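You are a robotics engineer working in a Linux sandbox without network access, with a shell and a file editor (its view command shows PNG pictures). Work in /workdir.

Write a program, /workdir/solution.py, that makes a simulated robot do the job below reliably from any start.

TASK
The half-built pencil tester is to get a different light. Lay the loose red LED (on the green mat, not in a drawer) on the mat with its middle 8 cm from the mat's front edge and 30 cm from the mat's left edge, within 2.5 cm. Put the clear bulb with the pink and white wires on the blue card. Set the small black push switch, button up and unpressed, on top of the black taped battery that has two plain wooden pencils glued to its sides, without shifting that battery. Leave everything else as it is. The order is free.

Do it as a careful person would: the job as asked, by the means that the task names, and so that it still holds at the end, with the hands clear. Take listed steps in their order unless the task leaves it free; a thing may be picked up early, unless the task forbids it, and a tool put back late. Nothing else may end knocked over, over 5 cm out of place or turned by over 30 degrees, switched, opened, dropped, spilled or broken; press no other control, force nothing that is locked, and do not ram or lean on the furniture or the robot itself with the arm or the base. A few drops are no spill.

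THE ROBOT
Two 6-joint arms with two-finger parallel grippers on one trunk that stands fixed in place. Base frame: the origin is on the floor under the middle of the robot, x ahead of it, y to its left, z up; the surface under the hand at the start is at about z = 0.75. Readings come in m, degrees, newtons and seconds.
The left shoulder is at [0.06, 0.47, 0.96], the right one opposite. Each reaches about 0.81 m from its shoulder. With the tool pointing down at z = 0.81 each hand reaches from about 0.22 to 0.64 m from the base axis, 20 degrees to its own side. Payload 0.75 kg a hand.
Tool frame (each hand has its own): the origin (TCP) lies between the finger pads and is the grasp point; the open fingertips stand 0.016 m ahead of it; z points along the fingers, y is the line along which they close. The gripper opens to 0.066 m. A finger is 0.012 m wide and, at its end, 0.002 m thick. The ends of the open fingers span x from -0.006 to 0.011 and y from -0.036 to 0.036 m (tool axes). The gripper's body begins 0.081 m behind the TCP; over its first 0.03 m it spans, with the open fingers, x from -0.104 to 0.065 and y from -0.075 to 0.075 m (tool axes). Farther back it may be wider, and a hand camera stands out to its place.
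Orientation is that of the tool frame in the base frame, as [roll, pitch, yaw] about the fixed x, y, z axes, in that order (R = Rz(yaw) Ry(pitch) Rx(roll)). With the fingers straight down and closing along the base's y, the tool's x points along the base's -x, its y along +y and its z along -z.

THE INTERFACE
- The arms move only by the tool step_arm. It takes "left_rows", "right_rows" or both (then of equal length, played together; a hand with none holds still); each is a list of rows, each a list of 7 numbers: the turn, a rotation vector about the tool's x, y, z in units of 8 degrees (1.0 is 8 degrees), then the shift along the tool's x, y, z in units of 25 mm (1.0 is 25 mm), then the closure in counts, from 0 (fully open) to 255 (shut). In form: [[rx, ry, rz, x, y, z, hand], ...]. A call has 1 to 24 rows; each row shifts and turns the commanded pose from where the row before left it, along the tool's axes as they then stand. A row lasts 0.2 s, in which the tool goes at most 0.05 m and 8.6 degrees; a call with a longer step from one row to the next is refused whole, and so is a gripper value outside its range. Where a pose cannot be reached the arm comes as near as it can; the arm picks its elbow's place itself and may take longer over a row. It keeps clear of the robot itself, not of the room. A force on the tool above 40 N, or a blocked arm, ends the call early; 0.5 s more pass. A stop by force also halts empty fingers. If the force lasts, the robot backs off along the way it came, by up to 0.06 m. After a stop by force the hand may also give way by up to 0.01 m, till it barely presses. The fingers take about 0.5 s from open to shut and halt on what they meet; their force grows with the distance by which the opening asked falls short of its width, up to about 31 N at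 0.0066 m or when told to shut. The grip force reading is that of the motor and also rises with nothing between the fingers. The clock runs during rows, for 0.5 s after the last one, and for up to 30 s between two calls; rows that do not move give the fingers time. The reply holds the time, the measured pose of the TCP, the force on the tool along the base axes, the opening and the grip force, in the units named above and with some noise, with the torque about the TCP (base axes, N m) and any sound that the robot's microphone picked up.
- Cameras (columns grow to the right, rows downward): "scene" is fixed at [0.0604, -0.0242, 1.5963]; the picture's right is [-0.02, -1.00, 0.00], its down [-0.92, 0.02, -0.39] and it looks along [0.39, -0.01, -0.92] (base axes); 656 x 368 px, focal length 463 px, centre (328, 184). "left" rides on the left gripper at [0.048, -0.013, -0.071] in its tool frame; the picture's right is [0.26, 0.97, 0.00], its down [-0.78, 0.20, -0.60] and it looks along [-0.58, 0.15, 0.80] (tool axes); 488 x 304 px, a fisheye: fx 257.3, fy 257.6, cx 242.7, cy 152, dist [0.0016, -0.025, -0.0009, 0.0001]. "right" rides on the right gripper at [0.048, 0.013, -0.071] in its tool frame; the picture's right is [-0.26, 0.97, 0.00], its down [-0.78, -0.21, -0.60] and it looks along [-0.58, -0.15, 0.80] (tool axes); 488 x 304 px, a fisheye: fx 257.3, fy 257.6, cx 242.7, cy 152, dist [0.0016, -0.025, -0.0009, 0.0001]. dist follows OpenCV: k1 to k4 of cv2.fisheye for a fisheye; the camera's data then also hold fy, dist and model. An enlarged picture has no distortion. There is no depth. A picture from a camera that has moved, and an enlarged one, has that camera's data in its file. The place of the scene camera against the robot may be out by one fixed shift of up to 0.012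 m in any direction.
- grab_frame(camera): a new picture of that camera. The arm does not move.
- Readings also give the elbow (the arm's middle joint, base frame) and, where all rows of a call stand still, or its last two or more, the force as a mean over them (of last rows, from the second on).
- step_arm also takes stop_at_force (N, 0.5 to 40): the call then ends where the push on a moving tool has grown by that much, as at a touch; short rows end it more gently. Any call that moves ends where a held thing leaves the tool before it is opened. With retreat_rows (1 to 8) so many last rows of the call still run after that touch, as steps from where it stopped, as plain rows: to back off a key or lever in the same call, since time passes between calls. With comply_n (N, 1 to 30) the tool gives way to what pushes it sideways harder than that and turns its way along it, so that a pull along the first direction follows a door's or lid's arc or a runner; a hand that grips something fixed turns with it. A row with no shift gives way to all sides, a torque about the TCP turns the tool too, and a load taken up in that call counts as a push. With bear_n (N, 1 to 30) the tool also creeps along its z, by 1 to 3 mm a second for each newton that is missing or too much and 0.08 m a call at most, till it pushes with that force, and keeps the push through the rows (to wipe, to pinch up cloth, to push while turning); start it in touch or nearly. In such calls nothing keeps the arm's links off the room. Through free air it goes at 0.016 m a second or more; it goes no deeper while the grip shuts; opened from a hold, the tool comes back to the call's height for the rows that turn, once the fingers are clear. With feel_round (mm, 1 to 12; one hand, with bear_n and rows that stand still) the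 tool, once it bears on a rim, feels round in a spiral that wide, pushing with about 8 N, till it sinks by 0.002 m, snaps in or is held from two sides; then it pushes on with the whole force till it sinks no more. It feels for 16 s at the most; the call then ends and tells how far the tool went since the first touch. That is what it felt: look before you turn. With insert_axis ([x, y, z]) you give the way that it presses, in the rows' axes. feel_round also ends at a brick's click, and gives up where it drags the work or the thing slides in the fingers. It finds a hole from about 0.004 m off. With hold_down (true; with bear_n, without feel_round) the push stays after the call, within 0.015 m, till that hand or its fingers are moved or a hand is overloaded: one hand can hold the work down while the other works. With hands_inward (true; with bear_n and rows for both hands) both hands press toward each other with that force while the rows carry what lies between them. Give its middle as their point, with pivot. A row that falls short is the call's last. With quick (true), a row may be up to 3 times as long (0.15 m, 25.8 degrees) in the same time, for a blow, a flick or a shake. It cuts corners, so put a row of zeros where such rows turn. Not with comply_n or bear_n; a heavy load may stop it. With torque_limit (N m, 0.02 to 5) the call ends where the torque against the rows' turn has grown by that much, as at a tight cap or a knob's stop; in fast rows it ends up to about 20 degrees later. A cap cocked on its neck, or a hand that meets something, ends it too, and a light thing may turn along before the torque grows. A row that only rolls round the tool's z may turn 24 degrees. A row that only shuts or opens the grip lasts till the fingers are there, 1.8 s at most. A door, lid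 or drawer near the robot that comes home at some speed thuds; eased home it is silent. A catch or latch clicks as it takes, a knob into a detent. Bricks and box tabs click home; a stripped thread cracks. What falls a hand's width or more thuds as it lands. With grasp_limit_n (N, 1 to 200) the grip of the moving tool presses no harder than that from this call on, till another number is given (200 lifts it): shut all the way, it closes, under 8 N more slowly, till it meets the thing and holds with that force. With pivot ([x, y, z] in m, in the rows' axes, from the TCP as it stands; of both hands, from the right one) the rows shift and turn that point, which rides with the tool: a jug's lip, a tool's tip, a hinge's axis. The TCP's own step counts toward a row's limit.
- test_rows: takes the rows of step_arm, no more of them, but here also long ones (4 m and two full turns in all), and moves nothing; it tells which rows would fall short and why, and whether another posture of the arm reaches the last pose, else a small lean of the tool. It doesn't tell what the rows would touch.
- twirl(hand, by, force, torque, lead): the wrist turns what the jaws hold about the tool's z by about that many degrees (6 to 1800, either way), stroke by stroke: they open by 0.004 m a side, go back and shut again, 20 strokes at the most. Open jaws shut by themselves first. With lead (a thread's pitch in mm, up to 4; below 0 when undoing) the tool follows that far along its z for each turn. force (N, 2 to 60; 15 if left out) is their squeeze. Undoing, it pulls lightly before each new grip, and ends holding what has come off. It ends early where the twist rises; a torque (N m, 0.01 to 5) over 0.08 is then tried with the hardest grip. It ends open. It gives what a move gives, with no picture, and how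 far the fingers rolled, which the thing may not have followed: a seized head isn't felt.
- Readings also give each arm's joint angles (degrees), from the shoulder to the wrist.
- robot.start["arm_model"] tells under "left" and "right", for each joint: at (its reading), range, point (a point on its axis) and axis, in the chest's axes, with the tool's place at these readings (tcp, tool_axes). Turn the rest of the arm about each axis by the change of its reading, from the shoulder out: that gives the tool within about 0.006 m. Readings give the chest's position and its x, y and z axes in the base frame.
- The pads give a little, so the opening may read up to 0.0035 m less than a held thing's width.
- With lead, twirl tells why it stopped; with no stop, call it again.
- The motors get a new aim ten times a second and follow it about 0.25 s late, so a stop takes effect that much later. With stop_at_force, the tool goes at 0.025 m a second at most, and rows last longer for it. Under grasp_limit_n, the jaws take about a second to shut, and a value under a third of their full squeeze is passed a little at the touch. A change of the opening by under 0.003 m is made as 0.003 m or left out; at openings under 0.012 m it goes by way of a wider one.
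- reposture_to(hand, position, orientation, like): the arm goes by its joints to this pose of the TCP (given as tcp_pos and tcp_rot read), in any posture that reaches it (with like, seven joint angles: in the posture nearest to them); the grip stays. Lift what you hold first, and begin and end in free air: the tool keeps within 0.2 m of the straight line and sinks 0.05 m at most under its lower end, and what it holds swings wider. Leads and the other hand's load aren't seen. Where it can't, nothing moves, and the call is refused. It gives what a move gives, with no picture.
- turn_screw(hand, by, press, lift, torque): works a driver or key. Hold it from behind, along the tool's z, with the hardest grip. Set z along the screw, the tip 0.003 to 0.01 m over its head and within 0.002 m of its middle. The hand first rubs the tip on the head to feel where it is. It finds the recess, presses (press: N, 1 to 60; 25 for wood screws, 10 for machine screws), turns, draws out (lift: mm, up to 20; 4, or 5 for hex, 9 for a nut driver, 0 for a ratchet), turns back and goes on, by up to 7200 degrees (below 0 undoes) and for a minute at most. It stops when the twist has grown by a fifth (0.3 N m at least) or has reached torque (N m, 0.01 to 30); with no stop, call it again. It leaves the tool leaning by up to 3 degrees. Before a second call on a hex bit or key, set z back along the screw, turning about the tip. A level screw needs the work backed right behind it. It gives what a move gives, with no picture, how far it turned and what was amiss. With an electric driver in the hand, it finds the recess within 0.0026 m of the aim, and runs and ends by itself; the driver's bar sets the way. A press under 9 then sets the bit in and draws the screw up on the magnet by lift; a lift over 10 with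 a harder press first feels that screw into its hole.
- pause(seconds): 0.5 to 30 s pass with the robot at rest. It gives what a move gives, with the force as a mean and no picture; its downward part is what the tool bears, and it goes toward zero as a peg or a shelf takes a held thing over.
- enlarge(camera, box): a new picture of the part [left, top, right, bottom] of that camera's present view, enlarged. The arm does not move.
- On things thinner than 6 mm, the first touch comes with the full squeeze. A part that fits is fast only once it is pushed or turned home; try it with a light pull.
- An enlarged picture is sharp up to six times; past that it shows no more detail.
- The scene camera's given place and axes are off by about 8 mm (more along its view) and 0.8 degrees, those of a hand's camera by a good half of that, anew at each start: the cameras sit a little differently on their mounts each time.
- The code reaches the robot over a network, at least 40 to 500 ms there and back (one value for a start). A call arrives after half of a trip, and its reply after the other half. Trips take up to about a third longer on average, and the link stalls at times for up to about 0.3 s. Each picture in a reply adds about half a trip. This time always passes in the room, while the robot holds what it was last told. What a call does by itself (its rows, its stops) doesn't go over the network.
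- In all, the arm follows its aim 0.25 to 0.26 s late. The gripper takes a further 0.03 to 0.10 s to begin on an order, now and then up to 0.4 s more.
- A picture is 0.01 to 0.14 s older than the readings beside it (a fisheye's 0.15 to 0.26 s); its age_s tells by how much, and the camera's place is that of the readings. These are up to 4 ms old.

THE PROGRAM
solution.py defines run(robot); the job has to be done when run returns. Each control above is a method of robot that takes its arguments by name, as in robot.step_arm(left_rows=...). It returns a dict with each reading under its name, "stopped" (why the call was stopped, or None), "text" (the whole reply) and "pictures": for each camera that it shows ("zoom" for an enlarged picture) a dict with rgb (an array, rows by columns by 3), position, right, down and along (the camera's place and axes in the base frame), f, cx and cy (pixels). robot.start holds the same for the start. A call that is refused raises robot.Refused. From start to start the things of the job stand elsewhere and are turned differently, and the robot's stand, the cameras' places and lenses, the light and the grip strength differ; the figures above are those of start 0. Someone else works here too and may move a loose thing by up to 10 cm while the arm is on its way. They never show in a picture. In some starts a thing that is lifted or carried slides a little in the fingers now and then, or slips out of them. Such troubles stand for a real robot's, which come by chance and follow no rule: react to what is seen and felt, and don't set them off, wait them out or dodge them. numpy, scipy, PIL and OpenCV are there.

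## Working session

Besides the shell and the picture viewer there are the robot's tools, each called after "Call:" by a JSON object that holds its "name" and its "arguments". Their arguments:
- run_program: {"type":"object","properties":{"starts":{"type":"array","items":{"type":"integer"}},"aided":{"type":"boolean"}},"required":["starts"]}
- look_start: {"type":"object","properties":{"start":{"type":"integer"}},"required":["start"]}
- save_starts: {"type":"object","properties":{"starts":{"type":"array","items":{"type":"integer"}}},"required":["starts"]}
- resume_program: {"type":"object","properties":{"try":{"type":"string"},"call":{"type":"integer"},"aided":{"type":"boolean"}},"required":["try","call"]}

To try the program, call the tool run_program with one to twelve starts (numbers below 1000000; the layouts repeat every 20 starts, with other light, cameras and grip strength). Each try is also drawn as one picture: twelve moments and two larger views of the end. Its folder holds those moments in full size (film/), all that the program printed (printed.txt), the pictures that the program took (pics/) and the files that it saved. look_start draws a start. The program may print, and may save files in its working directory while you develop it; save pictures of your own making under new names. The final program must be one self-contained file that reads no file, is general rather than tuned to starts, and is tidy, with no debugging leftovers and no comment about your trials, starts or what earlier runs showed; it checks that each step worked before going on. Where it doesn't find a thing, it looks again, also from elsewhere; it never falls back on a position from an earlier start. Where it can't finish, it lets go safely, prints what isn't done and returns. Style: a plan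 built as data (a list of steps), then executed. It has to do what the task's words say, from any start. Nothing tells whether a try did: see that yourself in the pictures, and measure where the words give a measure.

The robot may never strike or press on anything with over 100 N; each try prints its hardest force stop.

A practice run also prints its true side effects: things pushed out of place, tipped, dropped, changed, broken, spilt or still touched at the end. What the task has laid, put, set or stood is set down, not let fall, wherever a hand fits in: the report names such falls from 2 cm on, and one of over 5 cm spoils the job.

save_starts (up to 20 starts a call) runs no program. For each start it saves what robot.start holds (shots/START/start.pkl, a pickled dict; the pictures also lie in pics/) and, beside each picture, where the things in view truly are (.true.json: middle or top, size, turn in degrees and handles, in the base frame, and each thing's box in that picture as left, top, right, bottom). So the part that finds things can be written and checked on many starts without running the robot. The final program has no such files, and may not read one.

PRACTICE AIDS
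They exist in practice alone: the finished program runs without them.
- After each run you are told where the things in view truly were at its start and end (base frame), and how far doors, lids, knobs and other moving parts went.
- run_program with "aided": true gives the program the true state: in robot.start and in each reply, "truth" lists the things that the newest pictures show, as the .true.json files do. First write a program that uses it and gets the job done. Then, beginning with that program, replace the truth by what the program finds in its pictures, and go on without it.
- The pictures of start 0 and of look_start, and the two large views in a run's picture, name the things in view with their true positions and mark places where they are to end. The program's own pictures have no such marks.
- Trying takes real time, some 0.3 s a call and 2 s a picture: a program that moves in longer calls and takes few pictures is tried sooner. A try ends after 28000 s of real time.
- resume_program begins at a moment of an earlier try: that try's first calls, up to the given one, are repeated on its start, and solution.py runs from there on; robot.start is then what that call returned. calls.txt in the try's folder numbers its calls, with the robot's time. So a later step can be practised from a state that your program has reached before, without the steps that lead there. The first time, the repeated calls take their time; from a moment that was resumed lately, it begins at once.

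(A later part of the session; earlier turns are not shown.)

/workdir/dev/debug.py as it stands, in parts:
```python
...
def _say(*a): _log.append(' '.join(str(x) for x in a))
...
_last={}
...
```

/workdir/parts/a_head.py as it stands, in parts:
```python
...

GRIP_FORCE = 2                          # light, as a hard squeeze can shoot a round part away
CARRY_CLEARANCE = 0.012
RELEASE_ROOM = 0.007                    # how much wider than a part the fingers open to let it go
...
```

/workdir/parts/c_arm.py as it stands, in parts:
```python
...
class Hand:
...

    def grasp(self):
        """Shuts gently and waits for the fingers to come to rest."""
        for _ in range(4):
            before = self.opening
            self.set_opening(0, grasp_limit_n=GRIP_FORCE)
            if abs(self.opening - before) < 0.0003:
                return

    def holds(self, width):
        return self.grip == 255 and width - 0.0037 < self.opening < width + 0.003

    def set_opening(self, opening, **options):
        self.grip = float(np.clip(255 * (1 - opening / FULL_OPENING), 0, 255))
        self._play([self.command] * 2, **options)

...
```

```bash
cd /workdir; cat parts/f_run.py; cat dev/debug.py dev/side.py; ls runs/022_start19; head -30 runs/022_start19/log.txt
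```

```text
# ---------------------------------------------------------------- the plan

@dataclass(eq=False)
class Step:
    words: str
    part: Part
    onto: Shape             # what the part goes on, or None for the mat
    spots: callable         # gives (pose on that, dislike) for each good way to lie there
    reached: callable       # tells whether a sighting, in the frame of that, will do


LED_GOAL = np.array([0.08, -0.30, 0.0])
LED_MIDDLE = np.array([-0.0137, 0.0, 0.0])


def led_spots(found):
    return [(lying(*LED_GOAL[:2], yaw) @ pose(position=-LED_MIDDLE), 0.0)
            for yaw in np.radians(np.arange(0, 360, 15))]


def led_reached(found):
    return np.linalg.norm((found.carry(LED_MIDDLE) - LED_GOAL)[:2]) < 0.012


def bulb_spots(found):
    """The bulb a little off the card's middle, its wires along the card the other way."""
    return [(lying(0, 0, flip + skew, CARD_TOP) @ lying(0.024, 0, found.side * np.radians(-40)),
             2 * abs(skew))
            for flip, skew in product((0, np.pi), np.radians(np.arange(-90, 90, 10)))]


def bulb_reached(found):
    return (np.abs(found.place[:2]) < [0.04, 0.022]).all()


def switch_spots(found):
    """Beside the lead that crosses the battery's top."""
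    return [(lying(0.0095, -0.0038, flip + skew, BATTERY_TOP), 3 * abs(skew - 0.1))
            for flip, skew in product((0, np.pi), np.radians([-10, 0, 10, 20, 30]))]


def switch_reached(found):
    return found.place[2] > 0.01 and (np.abs(found.place[:2]) < [0.018, 0.009]).all()


PLAN = [
    Step("put the wired bulb on the blue card", BULB_PART, CARD, bulb_spots, bulb_reached),
    Step("lay the red LED on its place on the mat", LED_PART, None, led_spots, led_reached),
    Step("set the push switch on the battery", SWITCH_PART, BATTERY, switch_spots, switch_reached),
]


# ---------------------------------------------------------------- carrying it out

MAP_CELL = 0.0006
LOOKOUTS = [(x, y, 0) for x in (0.3, 0.12) for y in (-0.35, -0.25, -0.45, -0.15, -0.55, -0.05)]
SURE_SCORE = 0.55                       # a sighting that needs no second look from elsewhere
MOST_LEGS, MOST_FAILURES = 20, 5


def persist(action, attempts=3):
    """Does an action, and does it again where it runs into trouble."""
    for _ in range(attempts - 1):
        with suppress(Trouble):
            return action()
    return action()


class Worker:
    def __init__(self, robot):
        self.hands = [Hand(robot, side) for side in ("left", "right")]
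        self.charts, self.lookouts = [], iter(())
        self.sightings, self.earlier, self.failed_legs = {}, {}, []
        self.park()
        self.camera = persist(lambda: SceneCamera(robot))
        self.ready = [hand for hand, y in zip(self.hands, (-0.15, -0.42)) if self.prepare(hand, y)]
        self.park()
        if not self.ready:
            raise Trouble("neither hand gets its bearings over the mat")

    def park(self, but=None):
        for hand in self.hands:
            if hand is not but:
                with suppress(Trouble):
                    persist(hand.park)

    def prepare(self, hand, y):
        """Has a hand get its bearings over the mat; tells whether it did."""
        hand.set_base(self.camera.base)
        self.park(but=hand)
        for x, aside in ((0.1, 0), (0.14, 0.03), (0.06, -0.03)):
            with suppress(Trouble):
                hand.hover(pose(FINGERS_DOWN, [x, y + aside, 0]))
                hand.calibrate()
                hand.look(first=True)
                return True
        return False

    # -- looking

    def survey(self):
        """Takes new pictures of the whole mat, with both arms out of the way."""
        self.park()
        self.charts = [Map(self.camera.survey(), *WORK_AREA, MAP_CELL)]
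        self.lookouts = iter(LOOKOUTS)
        self.earlier.update({shape: found for shape, found in self.sightings.items() if found})
        self.sightings = {None: Sighting(np.eye(4))}

    def look_out(self, place):
        """Maps the mat round a place through the nearer hand's camera."""
        goal = pose(FINGERS_DOWN, place - [0.11, 0, 0])
        hand = min(self.ready, key=lambda hand: hand.strain(goal))
        self.park(but=hand)
        hand.set_opening(FULL_OPENING)
        hand.hover(goal)
        whole = hand.look()
        views = [hand.close_up(whole, place + [ahead, 0, 0], 0.085) for ahead in (0.06, -0.06)]
        return Map(views, *WORK_AREA, MAP_CELL)

    def _all_charts(self):
        """The maps of this survey: the scene camera's, then one from each lookout in turn."""
        yield from self.charts
        for place in self.lookouts:
            with suppress(Trouble):
                self.charts.append(self.look_out(np.array(place)))
                yield self.charts[-1]

    def _find(self, chart, shape):
        finds = [chart.find(shape, self.earlier.get(shape))]
        if shape is SWITCH:
            top = lifted(self.locate(BATTERY).pose, BATTERY_TOP)[:3, 3]
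            finds.append(Map.around(chart.views, top, 0.05, 0.0003).find(SWITCH_ON_TOP))
        return best_of(finds)

    def locate(self, shape):
        if shape not in self.sightings:
            best = None
            for chart in self._all_charts():
                best = best_of([best, self._find(chart, shape)])
                if best and best.score > SURE_SCORE:
                    break
            self.sightings[shape] = best
        if not self.sightings[shape]:
            raise Trouble(f"the {shape.name} is not to be seen")
        return self.sightings[shape]

    def track(self, hand, shape, known):
        """Finds a thing anew through a hand's camera, near where it was; or gives None."""
        view = hand.look()
        if shape.span < 0.04:
            view = hand.close_up(view, known.carry(shape.middle), shape.span + 0.01)
        chart = Map.around([view], known.place, shape.radius + 0.015, shape.grain / 5)
        found = chart.find(shape, known) if shape.span < 0.04 else chart.refine(shape, known)
        if found and shape.reversible and found.pose[:3, 0] @ known.pose[:3, 0] < 0:
            found.pose = found.pose @ lying(0, 0, np.pi)
        return found

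    def confirm(self, hand, shape, known):
        """Makes sure that a thing has stayed where it was, and gives its exact place."""
        found = self.track(hand, shape, known)
        if not found or found.score < shape.enough or not found.agrees_with(known):
            raise Trouble(f"the {shape.name} is no longer where it was")
        return found

    # -- handling

    def pick(self, part, found, leg):
        """Grasps a part; gives where it lay and the fingertips' pose in its frame."""
        hand, shape = leg.hand, part.shape if found.place[2] < 0.01 else SWITCH_ON_TOP
        self.park(but=hand)
        hand.set_opening(leg.opening)
        hand.hover(found.pose @ leg.reach)
        hand.look()
        for height in (0.036, 0.022, 0.01):
            hand.move(lifted(found.pose @ leg.reach, height))
            found = self.confirm(hand, shape, found)
        miss = hand.land(found.pose @ leg.reach, 0.0027)
        if miss[2] > 0.002 or np.linalg.norm(miss[:2]) > 0.0035:
            raise Trouble(f"the fingers do not get down beside the {shape.name}")
        hand.grasp()
        self.check_hold(hand, part)
        offset = (hand.pose - found.pose @ leg.reach)[:3, 3] @ found.pose[:3, :3]
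        return found, pose(position=offset * [1, 0, 1]) @ leg.hold

    def check_hold(self, hand, part):
        if not hand.holds(part.width):
            raise Trouble(f"the {part.shape.name} is not between the fingers")

    def carry(self, hand, part, side, hold, goal, relief):
        hand.move(lifted(hand.pose, CARRY_CLEARANCE))
        path = plan_route(hand, part, side, hold, goal, relief)
        for stretch in np.array_split(path, len(path) // 12 + 1):
            self.check_hold(hand, part)
            persist(hand.look)
            hand.move(*stretch)

    def set_down(self, hand, part, hold, goal):
        """Lets go so low that the part all but rests, yet the opening fingers brush nothing."""
        gap, clearance = (0.0023, 0.004) if goal[2, 3] > 0.01 else (0.001, 0.0015)
        tips = hold[2, 3] - TIP_HALF_WIDTH * abs(hold[2, 0])
        release = lifted(goal @ hold, max(gap, clearance - tips))
        hand.look()
        hand.move(lifted(release, 0.008))
        self.check_hold(hand, part)
        hand.look()
        hand.land(release, 0.004)
        hand.set_opening(part.width + RELEASE_ROOM)
        hand.move(lifted(hand.pose, 0.03))

    def transfer(self, part, found, leg, relief):
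        """Picks a part up and sets it down; where that goes wrong, takes it back."""
        hand, support = leg.hand, self.locate(leg.onto)
        found, hold = self.pick(part, found, leg)
        try:
            self.carry(hand, part, found.side, hold, support.pose @ leg.spot, relief)
            if leg.onto is not None:
                self.confirm(hand, BATTERY_FROM_NEAR if leg.onto is BATTERY else leg.onto, support)
            self.set_down(hand, part, hold, support.pose @ leg.spot)
        except Trouble as trouble:
            if hand.holds(part.width) and not isinstance(trouble, Stopped):
                self.carry(hand, part, found.side, hold, found.pose, relief)
                self.set_down(hand, part, hold, found.pose)
            raise

    def is_done(self, step):
        try:
            found, support = self.locate(step.part.shape), self.locate(step.onto)
        except Trouble:
            return False
        return step.reached(Sighting(np.linalg.inv(support.pose) @ found.pose, found.side))

    def advance(self, step):
        """Moves a step's part to its place, or one leg nearer to it."""
        found, card = self.locate(step.part.shape), self.locate(CARD)
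        if found.place[2] == 0:
            found.pose[2, 3] = resting_level(found.place, card)
        relief = Relief(self.charts, self.locate(BATTERY), step.part, found)
        failed = [leg for there, leg in self.failed_legs if there.agrees_with(found)]
        leg = plan_leg(self.ready, step, found, self.locate(step.onto), relief, card, failed)
        try:
            self.transfer(step.part, found, leg, relief)
        except Trouble:
            self.failed_legs.append((found, leg))
            raise
        finally:
            floor = relief.widened(0.008)(leg.hand.pose[:3, 3]) + leg.hold[2, 3]
            persist(lambda: leg.hand.withdraw(floor))


def work_through(worker, plan):
    """Carries out a plan, checking all of it after each move; gives the steps left undone."""
    failures = dict.fromkeys(plan, 0)
    for legs_left in reversed(range(MOST_LEGS + 1)):
        worker.survey()
        pending = [step for step in plan if not worker.is_done(step)]
        step = min(pending, key=failures.get, default=None)
        if step is None or failures[step] == MOST_FAILURES or not legs_left:
            return pending
        try:
            worker.advance(step)
        except Trouble as trouble:
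            failures[step] += 1
            print(f"Trying to {step.words}: {trouble}.")


def run(robot):
    try:
        worker = Worker(robot)
        pending = work_through(worker, PLAN)
        worker.park()
    except Trouble as trouble:
        pending = PLAN
        print(f"Cannot begin: {trouble}.")
    for step in pending:
        print(f"Not done: {step.words}.")

import pickle as _pk
from PIL import Image as _Im
_log=[];_ims=[];_recs=[]
np.set_printoptions(precision=1,suppress=True,linewidth=200)
def _say(*a): _log.append(' '.join(str(x) for x in a))
def _d(P): return f'{P[:3,3]*1000} {np.degrees(heading(P[:3,0])):.0f}'
def _wrap(cls,name,after):
    f=getattr(cls,name)
    def g(self,*a,**k):
        try: r=f(self,*a,**k)
        except Exception as e:
            _say('!!',name,repr(e));raise
        after(self,r,*a,**k);return r
    setattr(cls,name,g)
_last={}
_wrap(Hand,'_read',lambda s,r,rep:_last.update(t=rep['time_s'],F=rep[s.side+'_ft_force']))
_wrap(Hand,'move',lambda s,r,*g,**k:_say(f'{_last["t"]:.0f}s move',s.side[0],len(g),'to',_d(g[-1]),'miss',(s.pose-g[-1])[:3,3]*1000,f'{np.degrees(np.linalg.norm(turn_between(s.pose,g[-1]))):.1f}deg op {s.opening*1000:.1f}'))
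_wrap(Hand,'set_opening',lambda s,r,o,**k:_say('open',o,'->',s.opening))
_wrap(Hand,'calibrate',lambda s,r:_say('mount',s.mount[:3,3]*1000))
_wrap(Hand,'land',lambda s,r,*a:_say('LAND',r*1000))
_look=Hand.look
def _lk(self,*a,**k):
    p=self.pose
    try: v=_look(self,*a,**k)
    except Trouble as e: _say('!! look',e);raise
    _last['view']=v
    if np.linalg.norm((self.pose-p)[:3,3])>0.0015: _say('  look',(self.pose-p)[:3,3]*1000,np.degrees(turn_between(p,self.pose)))
    return v
Hand.look=_lk
_wrap(Hand,'close_up',lambda s,r,*a:_last.update(view=r))
def _tr(s,r,hand,shape,known,*a,**k):
    v=_last['view'];im=v.rgb.copy();im[v.clear==0]=im[v.clear==0]//2+np.uint8([70,0,70])
    _recs.append((v.__dict__,shape.name,known.pose,known.side))
    if r is not None:
        for kind,a,b in shape.clues:
            for x,y in v.pixels(r.carry(a)): cv2.circle(im,(int(round(x)),int(round(y))),0,(255,128,0),1)
    cv2.putText(im,f'{len(_ims)} {shape.name} '+(f'{r.score:.2f}' if r else 'none'),(3,24),0,0.8,(255,255,0),2)
    _ims.append(cv2.resize(im,(300,300),interpolation=cv2.INTER_AREA))
    _say('  track',len(_ims)-1,shape.name,'none' if r is None else f'{_d(r.pose)} sc {r.score:.2f} d {(r.place-known.place)*1000} {np.degrees(wrap(heading(r.pose[:3,0])-heading(known.pose[:3,0]))):.0f}')
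_wrap(Worker,'track',_tr)
_wrap(Worker,'advance',lambda *a:None)
_wrap(Map,'find',lambda s,r,sh,*a,**k:s.cell>0.00029 and s.eye[2]>0.4 and _say('  find',sh.name,'none' if r is None else f'{_d(r.pose)} sc {r.score:.2f} {r.side}'))
_surveys=[]
def _sv(s,r,*a,**k):
    _say('survey',len(_surveys));_Im.fromarray(s.charts[0].rgb[::-1,::-1]).save(f'survey{len(_surveys)}.jpg',quality=92);_surveys.append([{k:x for k,x in v.__dict__.items() if k!='clear'} for v in s.charts[0].views] if len(_surveys)==0 else None);_last['views']=s.charts[0].views
_wrap(Worker,'survey',_sv)
_sd=Worker.set_down
def _sd2(s,hand,part,hold,goal):
    _sd(s,hand,part,hold,goal)
    s.track(hand,SWITCH_ON_TOP if goal[2,3]>0.01 else part.shape,Sighting(goal))
Worker.set_down=_sd2
_pl=plan_leg
def plan_leg(hands,step,found,*a):
    g=_pl(hands,step,found,*a)
    _say('PLAN',step.part.shape.name,g.hand.side,f'lean {np.degrees(np.arcsin(g.hold[2,0])):.0f} skew {np.degrees(turn_between(g.hold,g.reach)[2]):.0f} open {g.opening*1000:.0f} spot',_d(g.spot),g.onto and g.onto.name);return g
_run=run
def run(robot):
    try: _run(robot)
    finally:
        _say('end',_last.get('t'))
        open('log.txt','w').write('\n'.join(_log)+'\n');_pk.dump({'tracks':_recs,'first':_surveys[:1],'last':[{k:x for k,x in v.__dict__.items() if k!='clear'} for v in _last.get('views',[])]},open('recs.pkl','wb'))
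        if _ims:
            ims=_ims+[_ims[0]*0]*(-len(_ims)%7)
            _Im.fromarray(np.vstack([np.hstack(ims[i:i+7]) for i in range(0,len(ims),7)])).save('tracks.jpg',quality=90)

# test: roll the LED and drop it so that it lies on its side
_c0=Worker.carry;_n=[]
def _c1(s,hand,part,side,hold,goal,relief):
    if part is LED_PART and not _n:
        _n.append(1)
        hand.move(lifted(hand.pose,0.045))
        p=hand.pose;q=p@pose(turn([np.radians(58)*(1 if p[0,1]<0 else -1),0,0]))
        hand._play([hand._as_read(p@pose(turn(turn_between(pose(),np.linalg.inv(p)@q)*t))) for t in np.linspace(0.1,1,10)])
        hand._play([lifted(hand.command,-0.004)]*2)
        _say('rolled',hand.pose[:3,3]*1000)
        hand.set_opening(0.03)
        hand._play([lifted(hand.command,0.06)]*2)
        hand._play([hand._as_read(lifted(p,0.06))]*2)
        raise Stopped('test')
    return _c0(s,hand,part,side,hold,goal,relief)
Worker.carry=_c1
MOST_FAILURES=2;LOOKOUTS=LOOKOUTS[9:10];PLAN=PLAN[1:2]
_sv0=Worker.survey;_all=[]
def _sv1(s):
    _sv0(s);_all.append([{k:x for k,x in v.__dict__.items() if k!='clear'} for v in s.charts[0].views]);_pk.dump(_all,open('all.pkl','wb'))
Worker.survey=_sv1
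all.pkl
calls.txt
film
film.png
log.txt
pics
printed.txt
recs.pkl
solution.py
survey0.jpg
survey1.jpg
survey2.jpg
tracks.jpg
open 0.044 -> 0.0439
mount [ 45.2 -13.6 -91.7]
  look [  6.8 -18.2   2.5] [-0.3  1.7  3. ]
open 0.044 -> 0.0439
mount [ 50.   10.9 -83.6]
  look [  9.8 -17.1  -0.7] [-1.  -3.1  6.4]
survey 0
  find red LED [  74.6 -190.     0. ] -89 sc 0.81 1
  find blue card [  96.4 -445.3    0. ] 90 sc 0.97 1
  find battery [ 202.8 -232.2    0. ] 9 sc 0.95 1
PLAN red LED right lean -8 skew 0 open 16 spot [  80.  -313.7    0. ] -90 None
open 0.0162 -> 0.0161
  look [-4.4  0.9 -0.8] [ 0.4 -1.2 -1.6]
36s move r 1 to [  74.6 -189.5   36.7] -89 miss [0.2 1.1 0.3] 0.2deg op 16.1
  look [-1.8  0.2 -1.1] [0.1 0.  0.7]
  track 0 red LED [  74.3 -189.5    0. ] -90 sc 0.74 d [-0.3  0.5  0. ] -1
38s move r 1 to [  74.3 -189.1   22.7] -90 miss [ 0.7 -0.4 -0.7] 0.2deg op 16.1
  track 1 red LED [  74.3 -189.5    0. ] -90 sc 0.73 d [0. 0. 0.] 0
40s move r 1 to [  74.3 -189.1   10.7] -90 miss [ 0.1 -0.1  0. ] 0.3deg op 16.1
  track 2 red LED [  74.3 -189.7    0. ] -90 sc 0.72 d [ 0.  -0.2  0. ] 0
42s move r 1 to [  74.3 -189.2    0.7] -90 miss [-0.2 -0.6  0. ] 0.2deg op 16.1
LAND [-0.3 -0.4 -0. ]
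open 0 -> 0.0109
open 0 -> 0.0109
open 0 -> 0.0109
open 0.0179 -> 0.0177
54s move r 1 to [  73.1 -189.2   80. ] -91 miss [ 0.  -0.5 -0.2] 0.4deg op 17.7
!! advance Trouble('the red LED is not between the fingers')
survey 1
  find red LED [  74.6 -190.3    0. ] -89 sc 0.80 1
```

```bash
cd /workdir; cut -c1-260 runs/022_start19/calls.txt | sed -n 40,90p; cat runs/022_start19/printed.txt; grep -n -B3 -A3 "open 0 " runs/021_start*/log.txt | cut -c1-170 | head -120; ls dev
```

```text
40 32.7 s grab_frame
41 35.7 s step_arm
42 35.8 s grab_frame
43 36.0 s enlarge
44 38.0 s step_arm
45 38.1 s grab_frame
46 38.3 s enlarge
47 40.0 s step_arm
48 40.1 s grab_frame
49 40.3 s enlarge
50 42.1 s step_arm
51 42.2 s grab_frame
52 48.1 s step_arm
53 49.2 s step_arm
54 50.2 s step_arm
55 51.2 s step_arm
56 54.0 s step_arm
57 54.9 s reposture_to
58 57.2 s reposture_to
59 57.4 s enlarge
60 57.5 s enlarge
61 57.7 s enlarge
62 57.8 s enlarge
63 58.0 s enlarge
64 58.2 s enlarge
65 58.3 s enlarge
66 58.5 s enlarge
67 58.6 s enlarge
68 58.8 s enlarge
69 59.0 s enlarge
70 59.1 s enlarge
71 62.6 s step_arm
72 65.0 s reposture_to
73 65.1 s grab_frame
74 68.0 s step_arm
75 68.1 s grab_frame
76 68.3 s enlarge
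77 70.3 s step_arm
78 70.4 s grab_frame
79 70.6 s enlarge
80 72.3 s step_arm
81 72.4 s grab_frame
82 72.6 s enlarge
83 74.4 s step_arm
84 74.5 s grab_frame
85 80.4 s step_arm
86 81.4 s step_arm
87 82.4 s step_arm
88 83.6 s step_arm
89 86.5 s step_arm
90 87.4 s reposture_to
Trying to lay the red LED on its place on the mat: the red LED is not between the fingers.
Trying to lay the red LED on its place on the mat: the red LED is not between the fingers.
Not done: lay the red LED on its place on the mat.
runs/021_start19/log.txt-23-  track 2 wired bulb [ 258.3 -319.8    0. ] -76 sc 0.48 d [-0. -0.  0.] 1
runs/021_start19/log.txt-24-50s move r 1 to [ 258.1 -319.1    1.3] -76 miss [-0.1 -0.1  0.5] 0.2deg op 16.1
runs/021_start19/log.txt-25-LAND [ 0.  -0.2  0.2]
runs/021_start19/log.txt:26:open 0 -> 0.0049
runs/021_start19/log.txt-27-54s move r 1 to [ 259.4 -318.9   13.8] -76 miss [ 1.9 -0.4  1.3] 0.4deg op 4.9
runs/021_start19/log.txt-28-    inhand wired led [-7.8  4.9  6.1] tilt 3 op 0.0049
runs/021_start19/log.txt-29-58s move r 10 to [ 216.  -356.2   16.8] -91 miss [-1.3 -0.2 -0.8] 0.4deg op 4.9
--
runs/021_start19/log.txt-82-  track 7 red LED [  74.3 -189.5    0. ] -91 sc 0.72 d [0.  0.2 0. ] -1
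runs/021_start19/log.txt-83-133s move r 1 to [  74.3 -189.1    0.7] -91 miss [-0.3  0.8  0.2] 0.3deg op 16.1
runs/021_start19/log.txt-84-LAND [-0.4  0.8  0.1]
runs/021_start19/log.txt:85:open 0 -> 0.0057
runs/021_start19/log.txt-86-138s move r 1 to [  73.1 -188.1   12.7] -91 miss [1.5 0.7 4. ] 0.5deg op 4.9
runs/021_start19/log.txt-87-    inhand led [-16.7   5.5   2.3] tilt 2 op 0.0049
runs/021_start19/log.txt-88-141s move r 10 to [  78.3 -273.9   15.7] -90 miss [-0.8  0.1 -1.2] 0.3deg op 4.9
--
runs/021_start19/log.txt-139-  track 11 push switch [ 260.4 -362.9    0. ] 70 sc 0.66 d [ 0.  -0.3  0. ] -2
runs/021_start19/log.txt-140-209s move r 1 to [ 261.2 -360.7    3.7] -110 miss [-0.2 -0.2  0.1] 0.2deg op 23.9
runs/021_start19/log.txt-141-LAND [-0.3 -0.1  0. ]
runs/021_start19/log.txt:142:open 0 -> 0.0125
runs/021_start19/log.txt-143-213s move r 1 to [ 259.7 -360.6   14. ] -111 miss [-0.5 -0.6 -1. ] 0.1deg op 12.5
runs/021_start19/log.txt-144-    inhand push switch [-0.3  6.7  1.8] tilt 1 op 0.0125
runs/021_start19/log.txt-145-216s move r 10 to [ 246.8 -305.9   17. ] -130 miss [-0.1 -0.6 -0.4] 0.3deg op 12.5
--
runs/021_start23/log.txt-23-  track 2 wired bulb [ 265.6 -427.3    0. ] -66 sc 0.46 d [ 0.2 -0.   0. ] 1
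runs/021_start23/log.txt-24-48s move r 1 to [ 265.3 -426.6    1.3] -66 miss [-1.  -0.2  0.5] 2.8deg op 16.0
runs/021_start23/log.txt-25-LAND [-1.1 -0.3  0.5]
runs/021_start23/log.txt:26:open 0 -> 0.0042
runs/021_start23/log.txt-27-55s move r 1 to [ 264.3 -427.3   13.4] -66 miss [ 0.9 -1.3  3. ] 0.3deg op 4.9
runs/021_start23/log.txt-28-    inhand wired led [-4.1  4.4  3.6] tilt 0 op 0.0049
runs/021_start23/log.txt-29-59s move r 10 to [ 214.7 -433.6   16.4] -86 miss [-0.9 -0.8 -1.6] 0.4deg op 4.9
--
runs/021_start23/log.txt-80-  track 7 red LED [130.6 -96.7   0. ] -90 sc 0.79 d [ 0.2 -0.4  0. ] 0
runs/021_start23/log.txt-81-130s move l 1 to [130.6 -97.2   0.7] 90 miss [0.5 0.  0.7] 0.4deg op 16.0
runs/021_start23/log.txt-82-LAND [ 0.4 -0.1  1.1]
runs/021_start23/log.txt:83:open 0 -> 0.0049
runs/021_start23/log.txt-84-134s move l 1 to [131.1 -98.5  13.8] 90 miss [ 0.9 -1.1  1.2] 0.1deg op 4.9
runs/021_start23/log.txt-85-    inhand led [12.8 -0.5 -2.3] tilt 2 op 0.0049
runs/021_start23/log.txt-86-137s move l 10 to [  71.  -174.3   16.8] 90 miss [1.  1.1 0.2] 0.2deg op 4.9
--
runs/021_start23/log.txt-138-  track 11 push switch [ 260.3 -362.6    0. ] 70 sc 0.64 d [-0.2  0.   0. ] -1
runs/021_start23/log.txt-139-206s move r 1 to [ 261.1 -360.4    3.7] -110 miss [-1.7 -1.  -2.1] 0.1deg op 23.9
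runs/021_start23/log.txt-140-LAND [-2.  -1.1 -1.8]
runs/021_start23/log.txt:141:open 0 -> 0.0129
runs/021_start23/log.txt-142-210s move r 1 to [ 258.2 -361.2   13.9] -110 miss [-1.1  0.9  1.2] 0.4deg op 12.9
runs/021_start23/log.txt-143-    inhand push switch [1.5 2.7 2.2] tilt 6 op 0.0129
runs/021_start23/log.txt-144-213s move r 10 to [ 180.1 -326.    16.9] -107 miss [-0.5 -2.2 -2.7] 0.4deg op 12.9
--
runs/021_start23/log.txt-208-  track 16 push switch [ 152.5 -344.     0. ] 78 sc 0.59 d [ 0.2 -0.2  0. ] 3
runs/021_start23/log.txt-209-298s move l 1 to [ 151.8 -347.1    4.2] 78 miss [ 0.6  2.2 -0.9] 0.4deg op 23.9
runs/021_start23/log.txt-210-LAND [ 0.   2.4 -0.5]
runs/021_start23/log.txt:211:open 0 -> 0.0125
runs/021_start23/log.txt-212-302s move l 1 to [ 150.9 -344.4   14.6] 78 miss [-1.4  2.3 -1.3] 0.8deg op 12.5
runs/021_start23/log.txt-213-    inhand push switch [-2.1 -1.4  3.1] tilt 1 op 0.0125
runs/021_start23/log.txt-214-306s move l 12 to [ 200.  -342.7   17.6] 117 miss [-1.1 -0.5 -1.3] 0.1deg op 12.5
--
runs/021_start25/log.txt-21-  track 2 wired bulb [ 251.2 -168.7    0. ] 110 sc 0.75 d [0. 0. 0.] 0
runs/021_start25/log.txt-22-55s move l 1 to [ 251.4 -169.1    0.7] 110 miss [ 0.4 -0.3  0.3] 0.4deg op 15.9
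runs/021_start25/log.txt-23-LAND [ 0.2 -0.2  0.1]
runs/021_start25/log.txt:24:open 0 -> 0.0048
runs/021_start25/log.txt-25-60s move l 1 to [ 251.1 -169.4   12.2] 110 miss [-0.4 -0.1 -0.3] 0.2deg op 4.8
runs/021_start25/log.txt-26-    inhand wired led [-3.7  3.8 -1. ] tilt 1 op 0.0048
runs/021_start25/log.txt-27-64s move l 10 to [ 232.7 -237.5   30.2] 97 miss [ 1.2  0.8 -1.1] 0.1deg op 4.8
--
runs/021_start25/log.txt-80-  track 7 red LED [136.6 -58.9   0. ] -90 sc 0.78 d [ 0.  -0.4  0. ] 0
runs/021_start25/log.txt-81-151s move l 1 to [136.6 -58.7   0. ] 90 miss [-0.3  1.   0.2] 0.2deg op 15.9
runs/021_start25/log.txt-82-LAND [-0.6  1.2  0.5]
runs/021_start25/log.txt:83:open 0 -> 0.0048
runs/021_start25/log.txt-84-156s move l 1 to [137.3 -57.8  12.5] 90 miss [ 3.8 -1.4  4.9] 1.2deg op 4.8
runs/021_start25/log.txt-85-    inhand led [16.2 -0.4 -2.4] tilt 2 op 0.0048
runs/021_start25/log.txt-86-160s move l 10 to [  98.8 -138.4   15.5] 90 miss [-0.6  0.8  1.4] 0.4deg op 4.8
--
runs/021_start25/log.txt-144-  track 11 push switch [ 236.6 -373.6    0. ] 64 sc 0.65 d [0.  0.2 0. ] 0
runs/021_start25/log.txt-145-241s move l 1 to [ 236.5 -376.     3.7] 88 miss [ 0.3 -0.8  0.1] 2.4deg op 28.8
runs/021_start25/log.txt-146-LAND [ 0.  -0.7 -0.1]
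runs/021_start25/log.txt:147:open 0 -> 0.0126
runs/021_start25/log.txt-148-247s move l 1 to [ 238.5 -378.1   16.3] 88 miss [-1.5  0.9 -4.6] 0.4deg op 12.6
runs/021_start25/log.txt-149-    inhand push switch [ 5.7  1.3 -0.3] tilt 5 op 0.0126
runs/021_start25/log.txt-150-251s move l 10 to [ 254.3 -358.7   24.4] 117 miss [-2.2  1.5 -2.3] 0.6deg op 12.6
base.py
blind.py
collect.py
debug.py
draw.py
fine.py
fine2.py
fr2.py
fric.py
fz.py
geo.py
kin.py
load.py
mc.py
mont.py
offmat.py
side.py
slip2.py
slip_exp.py
t1.py
t10.py
t11.py
t12.py
t13.py
t14.py
t15.py
t16.py
t2.py
t20.py
t21.py
t22.py
t3.py
t4.py
t5.py
t6.py
t7.py
t8.py
t9.py
tab.py
tiles.pkl
```

```bash
cd /workdir; python3 - <<'E'
import re
p='parts/a_head.py';s=open(p).read()
s=s.replace("GRIP_FORCE = 2                          # light, as a hard squeeze can shoot a round part away\n",
"SHUTTING_FORCE = 10                     # enough to slide the fingertips over the mat\nHOLDING_FORCE = 2                       # light, as a hard squeeze can shoot a round part away\n")
open(p,'w').write(s)
p='parts/c_arm.py';s=open(p).read()
old=s[s.index('    def grasp(self):'):s.index('    def holds(self, width):')]
s=s.replace(old,'''    def grasp(self):
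        for force in (SHUTTING_FORCE, HOLDING_FORCE):
            self.set_opening(0, grasp_limit_n=force)

''')
open(p,'w').write(s)
p='dev/debug.py';s=open(p).read()
s=s.replace("F=rep[s.side+'_ft_force']))","F=rep[s.side+'_ft_force'],G=rep[s.side+'_grip_force']))")
s=s.replace("_say('open',o,'->',s.opening))","_say('open',o,'->',s.opening,'G',_last['G'],'t',_last['t']))")
s=s.replace("op {s.opening*1000:.1f}'))","op {s.opening*1000:.1f} G {_last[\"G\"]}'))")
open(p,'w').write(s)
E
grep -n GRIP_FORCE parts/*.py dev/*.py; cat parts/*.py dev/debug.py dev/side.py > solution.py; python3 -c "import solution"; cat dev/slip_exp.py
```

```text
import numpy as np, cv2
from scipy.spatial.transform import Rotation
FORCE=3
def run(robot):
    def show(tag,r):
        g=robot.grab_frame(camera='left');im=g['pictures']['left']['rgb'].astype(float)
        red=(im[...,0]>1.8*im[...,1])&(im[...,0]>120);red[:, :215]=False;red[:,285:]=False;red[150:]=False
        ys,xs=np.nonzero(red)
        t=[t for t in g.get('truth',[]) if t['name']=='led']
        rel=None
        if t:
            R=Rotation.from_euler('xyz',r['left_tcp_rot'],degrees=True).as_matrix()
            rel=((np.array(t[0]['centre'])-r['left_tcp_pos'])@R*1000).round(0),t[0].get('tilt'),t[0]['centre']
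        print(tag,r['time_s'],'op',r['left_opening'],'gf',r['left_grip_force'],'z',r['left_tcp_pos'][2],'blob',(round(xs.mean(),1),round(ys.mean(),1),len(xs)) if len(xs) else None,rel,r['stopped'])
        return r['stopped']
    show('shut',robot.step_arm(left_rows=[[0,0,0,0,0,0,255]]*2,grasp_limit_n=FORCE))
    show('lift',robot.step_arm(left_rows=[[0,0,0,0,0,-0.35,255]]*3))
    pass
    for i in range(14):
        s=1 if i%6<3 else -1
        if show('move',robot.step_arm(left_rows=[[0,0,0,0.4*s,0,0,255]]*4)): break
    r=robot.pause(seconds=1);print([t for t in r.get('truth',[]) if t['name']=='led'])
    for c in ('left','right','scene'): print([t for t in robot.grab_frame(camera=c).get('truth',[]) if t['name']=='led'])
```

Call:
{"name": "run_program", "arguments": {"starts": [19]}}

```text
start 19: the program ran to its end; ended at 102 s after 118 calls; force stops 0; side effects: none; picture: runs/023_start19/film.png
truly, at the start (base frame, m): push switch middle [0.484, -0.107, 0.756], turned -109.0 degrees; taped battery middle [0.427, 0.023, 0.762], turned -81.0 degrees; release card middle [0.32, -0.19, 0.753], turned -90.0 degrees; led middle [0.298, 0.078, 0.756], turned -90.0 degrees; craft mat top [0.374, -0.045, 0.753], turned -90.0 degrees; pencil middle [0.373, -0.29, 0.756], turned -2.0 degrees; pencil middle [0.378, -0.32, 0.756], turned 2.0 degrees; brass wool tin middle [0.42, -0.376, 0.766], turned -90.0 degrees; wire middle [0.419, 0.025, 0.772]; glued pencil middle [0.41, 0.038, 0.762], turned 9.0 degrees; glued pencil middle [0.414, 0.003, 0.762], turned 9.0 degrees; battery clip middle [0.453, 0.027, 0.762], turned -81.0 degrees; wire middle [0.467, 0.109, 0.756]; wire middle [0.452, -0.027, 0.754]; wire middle [0.453, -0.038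, 0.755]; craft mat middle [0.449, -0.045, 0.751], turned -90.0 degrees
truly, at the end (base frame, m): push switch middle [0.484, -0.108, 0.756], turned -109.0 degrees; taped battery middle [0.427, 0.023, 0.762], turned -81.0 degrees; wired led middle [0.478, -0.06, 0.756], turned -79.0 degrees; release card middle [0.32, -0.19, 0.753], turned -90.0 degrees; led middle [0.304, -0.045, 0.756], turned -90.0 degrees; craft mat top [0.374, -0.045, 0.753], turned -90.0 degrees; soldering iron middle [0.414, -0.556, 0.784], turned -90.0 degrees; beech block middle [0.403, 0.561, 0.754], turned -103.0 degrees; soldering iron stand middle [0.415, -0.54, 0.773], turned -90.0 degrees; acrylic bar middle [0.437, 0.544, 0.752], turned -88.0 degrees; steel bar middle [0.471, 0.568, 0.752], turned -96.0 degrees; brass wool tin middle [0.42, -0.376, 0.766], turned -90.0 degrees; pencil middle [0.378, -0.32, 0.756], turned 2.0 degrees; copper strip middle [0.505, 0.55, 0.751], turned -81.0 degrees; pencil middle [0.373, -0.29, 0.756], turned -2.0 degrees; finished pencil tester middle [0.441, 0.331, 0.762], turned -15.0 degrees
truly, parts that move: push switch button slides from 0 (shut) to 2 (open) mm: -0 at the start, -0 to -0 on the way, -0 at the end
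Trying to lay the red LED on its place on the mat: test.
```

```bash
cd /workdir; tail -n +7 runs/023_start19/log.txt | cut -c1-170
```

```text
survey 0
  find red LED [  74.6 -190.     0. ] -89 sc 0.81 1
  find blue card [  96.4 -445.3    0. ] 90 sc 0.97 1
  find battery [ 202.8 -232.2    0. ] 9 sc 0.95 1
PLAN red LED right lean -8 skew 0 open 16 spot [  80.  -313.7    0. ] -90 None
open 0.0162 -> 0.0161 G 0.0 t 30.1
  look [-5.   0.1 -0.4] [ 0.4 -1.2 -1.7]
35s move r 1 to [  74.6 -189.5   36.7] -89 miss [ 0.1  0.2 -0.2] 0.2deg op 16.1 G 0.0
  look [-1.1  0.8 -1.7] [0.1 0.1 0.8]
  track 0 red LED [  74.3 -189.5    0. ] -90 sc 0.75 d [-0.3  0.5  0. ] -1
38s move r 1 to [  74.3 -189.1   22.7] -90 miss [-0.8  0.1 -0.1] 0.4deg op 16.1 G 0.1
  track 1 red LED [  74.3 -189.7    0. ] -91 sc 0.73 d [ 0.  -0.2  0. ] -1
40s move r 1 to [  74.3 -189.2   10.7] -91 miss [ 0.2  0.1 -0. ] 0.3deg op 16.1 G 0.1
  track 2 red LED [  74.3 -189.5    0. ] -90 sc 0.72 d [0.  0.2 0. ] 1
42s move r 1 to [  74.3 -189.1    0.7] -90 miss [-0.3 -0.4  0.5] 0.3deg op 16.1 G 0.2
LAND [-0.4 -0.3  0.3]
open 0 -> 0.0044 G 10.9 t 43.4
open 0 -> 0.0049 G 3.9 t 44.4
47s move r 1 to [  75.  -187.3   45.9] -91 miss [-0.2 -0.6 -1. ] 0.4deg op 4.9 G 3.8
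rolled [  82.7 -192.1   41.8]
open 0.03 -> 0.0299 G 0.2 t 50.9
!! advance Stopped('test')
survey 1
  find red LED [  77.2 -185.8    0. ] -94 sc 0.81 1
  find blue card [  96.4 -445.3    0. ] 90 sc 0.97 1
  find battery [ 202.4 -232.6    0. ] 9 sc 0.95 1
PLAN red LED left lean -8 skew 0 open 16 spot [  80.  -313.7    0. ] -90 None
open 0.0162 -> 0.0161 G 0.1 t 63.4
  look [2.4 4.  0.3] [-0.   0.9  0.4]
69s move l 1 to [  77.1 -186.2   36.7] 86 miss [ 0.1  1.2 -0.7] 0.4deg op 16.1 G 0.0
  look [-0.7 -3.1 -0.7] [ 0.1 -0.1 -0.1]
  track 3 red LED [  77.2 -185.6    0. ] -94 sc 0.83 d [0.  0.2 0. ] -1
71s move l 1 to [  77.1 -186.    22.7] 86 miss [ 0.5  0.3 -0.2] 0.2deg op 16.1 G 0.1
  track 4 red LED [  77.2 -185.2    0. ] -94 sc 0.83 d [0.  0.4 0. ] 0
73s move l 1 to [  77.1 -185.7   10.7] 86 miss [ 0.3  0.6 -0.3] 0.3deg op 16.1 G 0.1
  track 5 red LED [  77.2 -185.4    0. ] -94 sc 0.81 d [ 0.  -0.2  0. ] 0
75s move l 1 to [  77.1 -185.9    0.7] 86 miss [0.3 0.2 0.1] 0.2deg op 16.1 G 0.6
LAND [0.5 0.4 0.2]
open 0 -> 0.0049 G 9.8 t 77.5
open 0 -> 0.0052 G 3.6 t 78.5
80s move l 1 to [  76.2 -185.8   12.9] 86 miss [ 0.1  0.2 -0.7] 0.2deg op 5.5 G 3.3
84s move l 8 to [  78.2 -249.9   15.9] 88 miss [ 0.1 -0.5  0.5] 0.3deg op 5.5 G 3.1
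87s move l 7 to [  80.  -314.2   15.9] 90 miss [-0.7  0.5 -0.1] 0.1deg op 5.5 G 3.3
88s move l 1 to [  80.  -314.2   10.2] 90 miss [ 1.4 -2.5 -0.1] 0.3deg op 5.5 G 3.9
90s move l 1 to [  80.  -314.2    2.2] 90 miss [-0.3  0.8 -0.9] 0.4deg op 5.5 G 3.3
LAND [-0.1  0.4 -1. ]
open 0.012199999999999999 -> 0.0125 G 0.1 t 91.6
94s move l 1 to [  79.5 -314.    31. ] 90 miss [-0.6  0.6 -0.5] 0.6deg op 12.5 G 0.0
  track 6 red LED [  79.8 -313.5    0. ] -84 sc 0.65 d [-0.2  0.2  0. ] 6
97s move l 1 to [  79.1 -313.    80. ] 90 miss [-1.2  0.9 -1. ] 0.5deg op 12.5 G 0.0
survey 2
  find red LED [  79.9 -313.5    0. ] -84 sc 0.71 1
end 100.3
```

View /workdir/runs/023_start19/tracks.jpg

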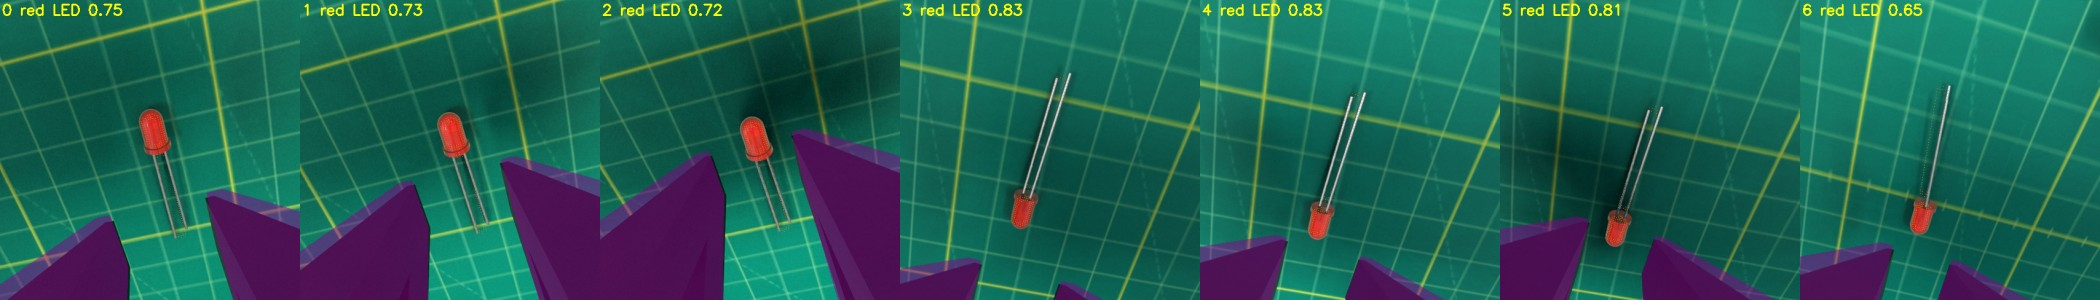

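```bash
cd /workdir; cat parts/*.py > /tmp/clean.py; awk 'length>100{print FILENAME": "FNR": "length}' parts/*.py; python3 -m pyflakes /tmp/clean.py 2>&1 | head; python3 -m pycodestyle --max-line-length=100 /tmp/clean.py 2>&1 | head; python3 - <<'E'
import ast,re,collections
src=open('/tmp/clean.py').read();t=ast.parse(src)
names=collections.Counter(re.findall(r'[A-Za-z_]\w*',src))
for n in ast.walk(t):
    if isinstance(n,(ast.FunctionDef,ast.ClassDef)) and names[n.name]<2: print('unused def',n.name)
    if isinstance(n,ast.Name) and isinstance(n.ctx,ast.Store) and names[n.id]<2: print('unused name',n.id)
    if isinstance(n,ast.Attribute) and isinstance(n.ctx,ast.Store) and names[n.attr]<2: print('unused attr',n.attr)
    if isinstance(n,ast.alias) and names[(n.asname or n.name)]<2: print('unused import',n.name)
    if isinstance(n,ast.FunctionDef):
        used={x.id for x in ast.walk(n) if isinstance(x,ast.Name) and isinstance(x.ctx,ast.Load)}
        for a in n.args.args:
            if a.arg not in used and a.arg not in('self','cls'): print('unused arg',n.name,a.arg)
        for x in ast.walk(n):
            if isinstance(x,ast.Name) and isinstance(x.ctx,ast.Store) and x.id not in used and x.id!='_': print('unused local',n.name,x.id)
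E
grep -n -B3 -A1 "^# ------" /tmp/clean.py | cut -c1-90
```

```text
parts/c_arm.py: 97: 101
python3.13: No module named pyflakes
python3.13: No module named pycodestyle
unused arg led_spots found
unused arg switch_spots found
unused def __post_init__
38-    """An arm broke off a move."""
39-
40-
41:# ---------------------------------------------------------------- geometry
42-
--
93-    return (x > margin) & (x < MAT_DEPTH - margin) & (y < -margin) & (y > margin - MAT_
94-
95-
96:# ---------------------------------------------------------------- cameras and the mat'
97-
--
271-        return views
272-
273-
274:# ---------------------------------------------------------------- arms
275-
--
636-        return view
637-
638-
639:# ---------------------------------------------------------------- finding the things
640-
--
874-        return best_of(fit for fit in fits if fit.score > shape.enough)
875-
876-
877:# ---------------------------------------------------------------- choosing how to mov
878-
--
1044-    return min(options, key=lambda option: option[0])[1]
1045-
1046-
1047:# ---------------------------------------------------------------- the plan
1048-
--
1096-]
1097-
1098-
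1099:# ---------------------------------------------------------------- carrying it out
1100-
```

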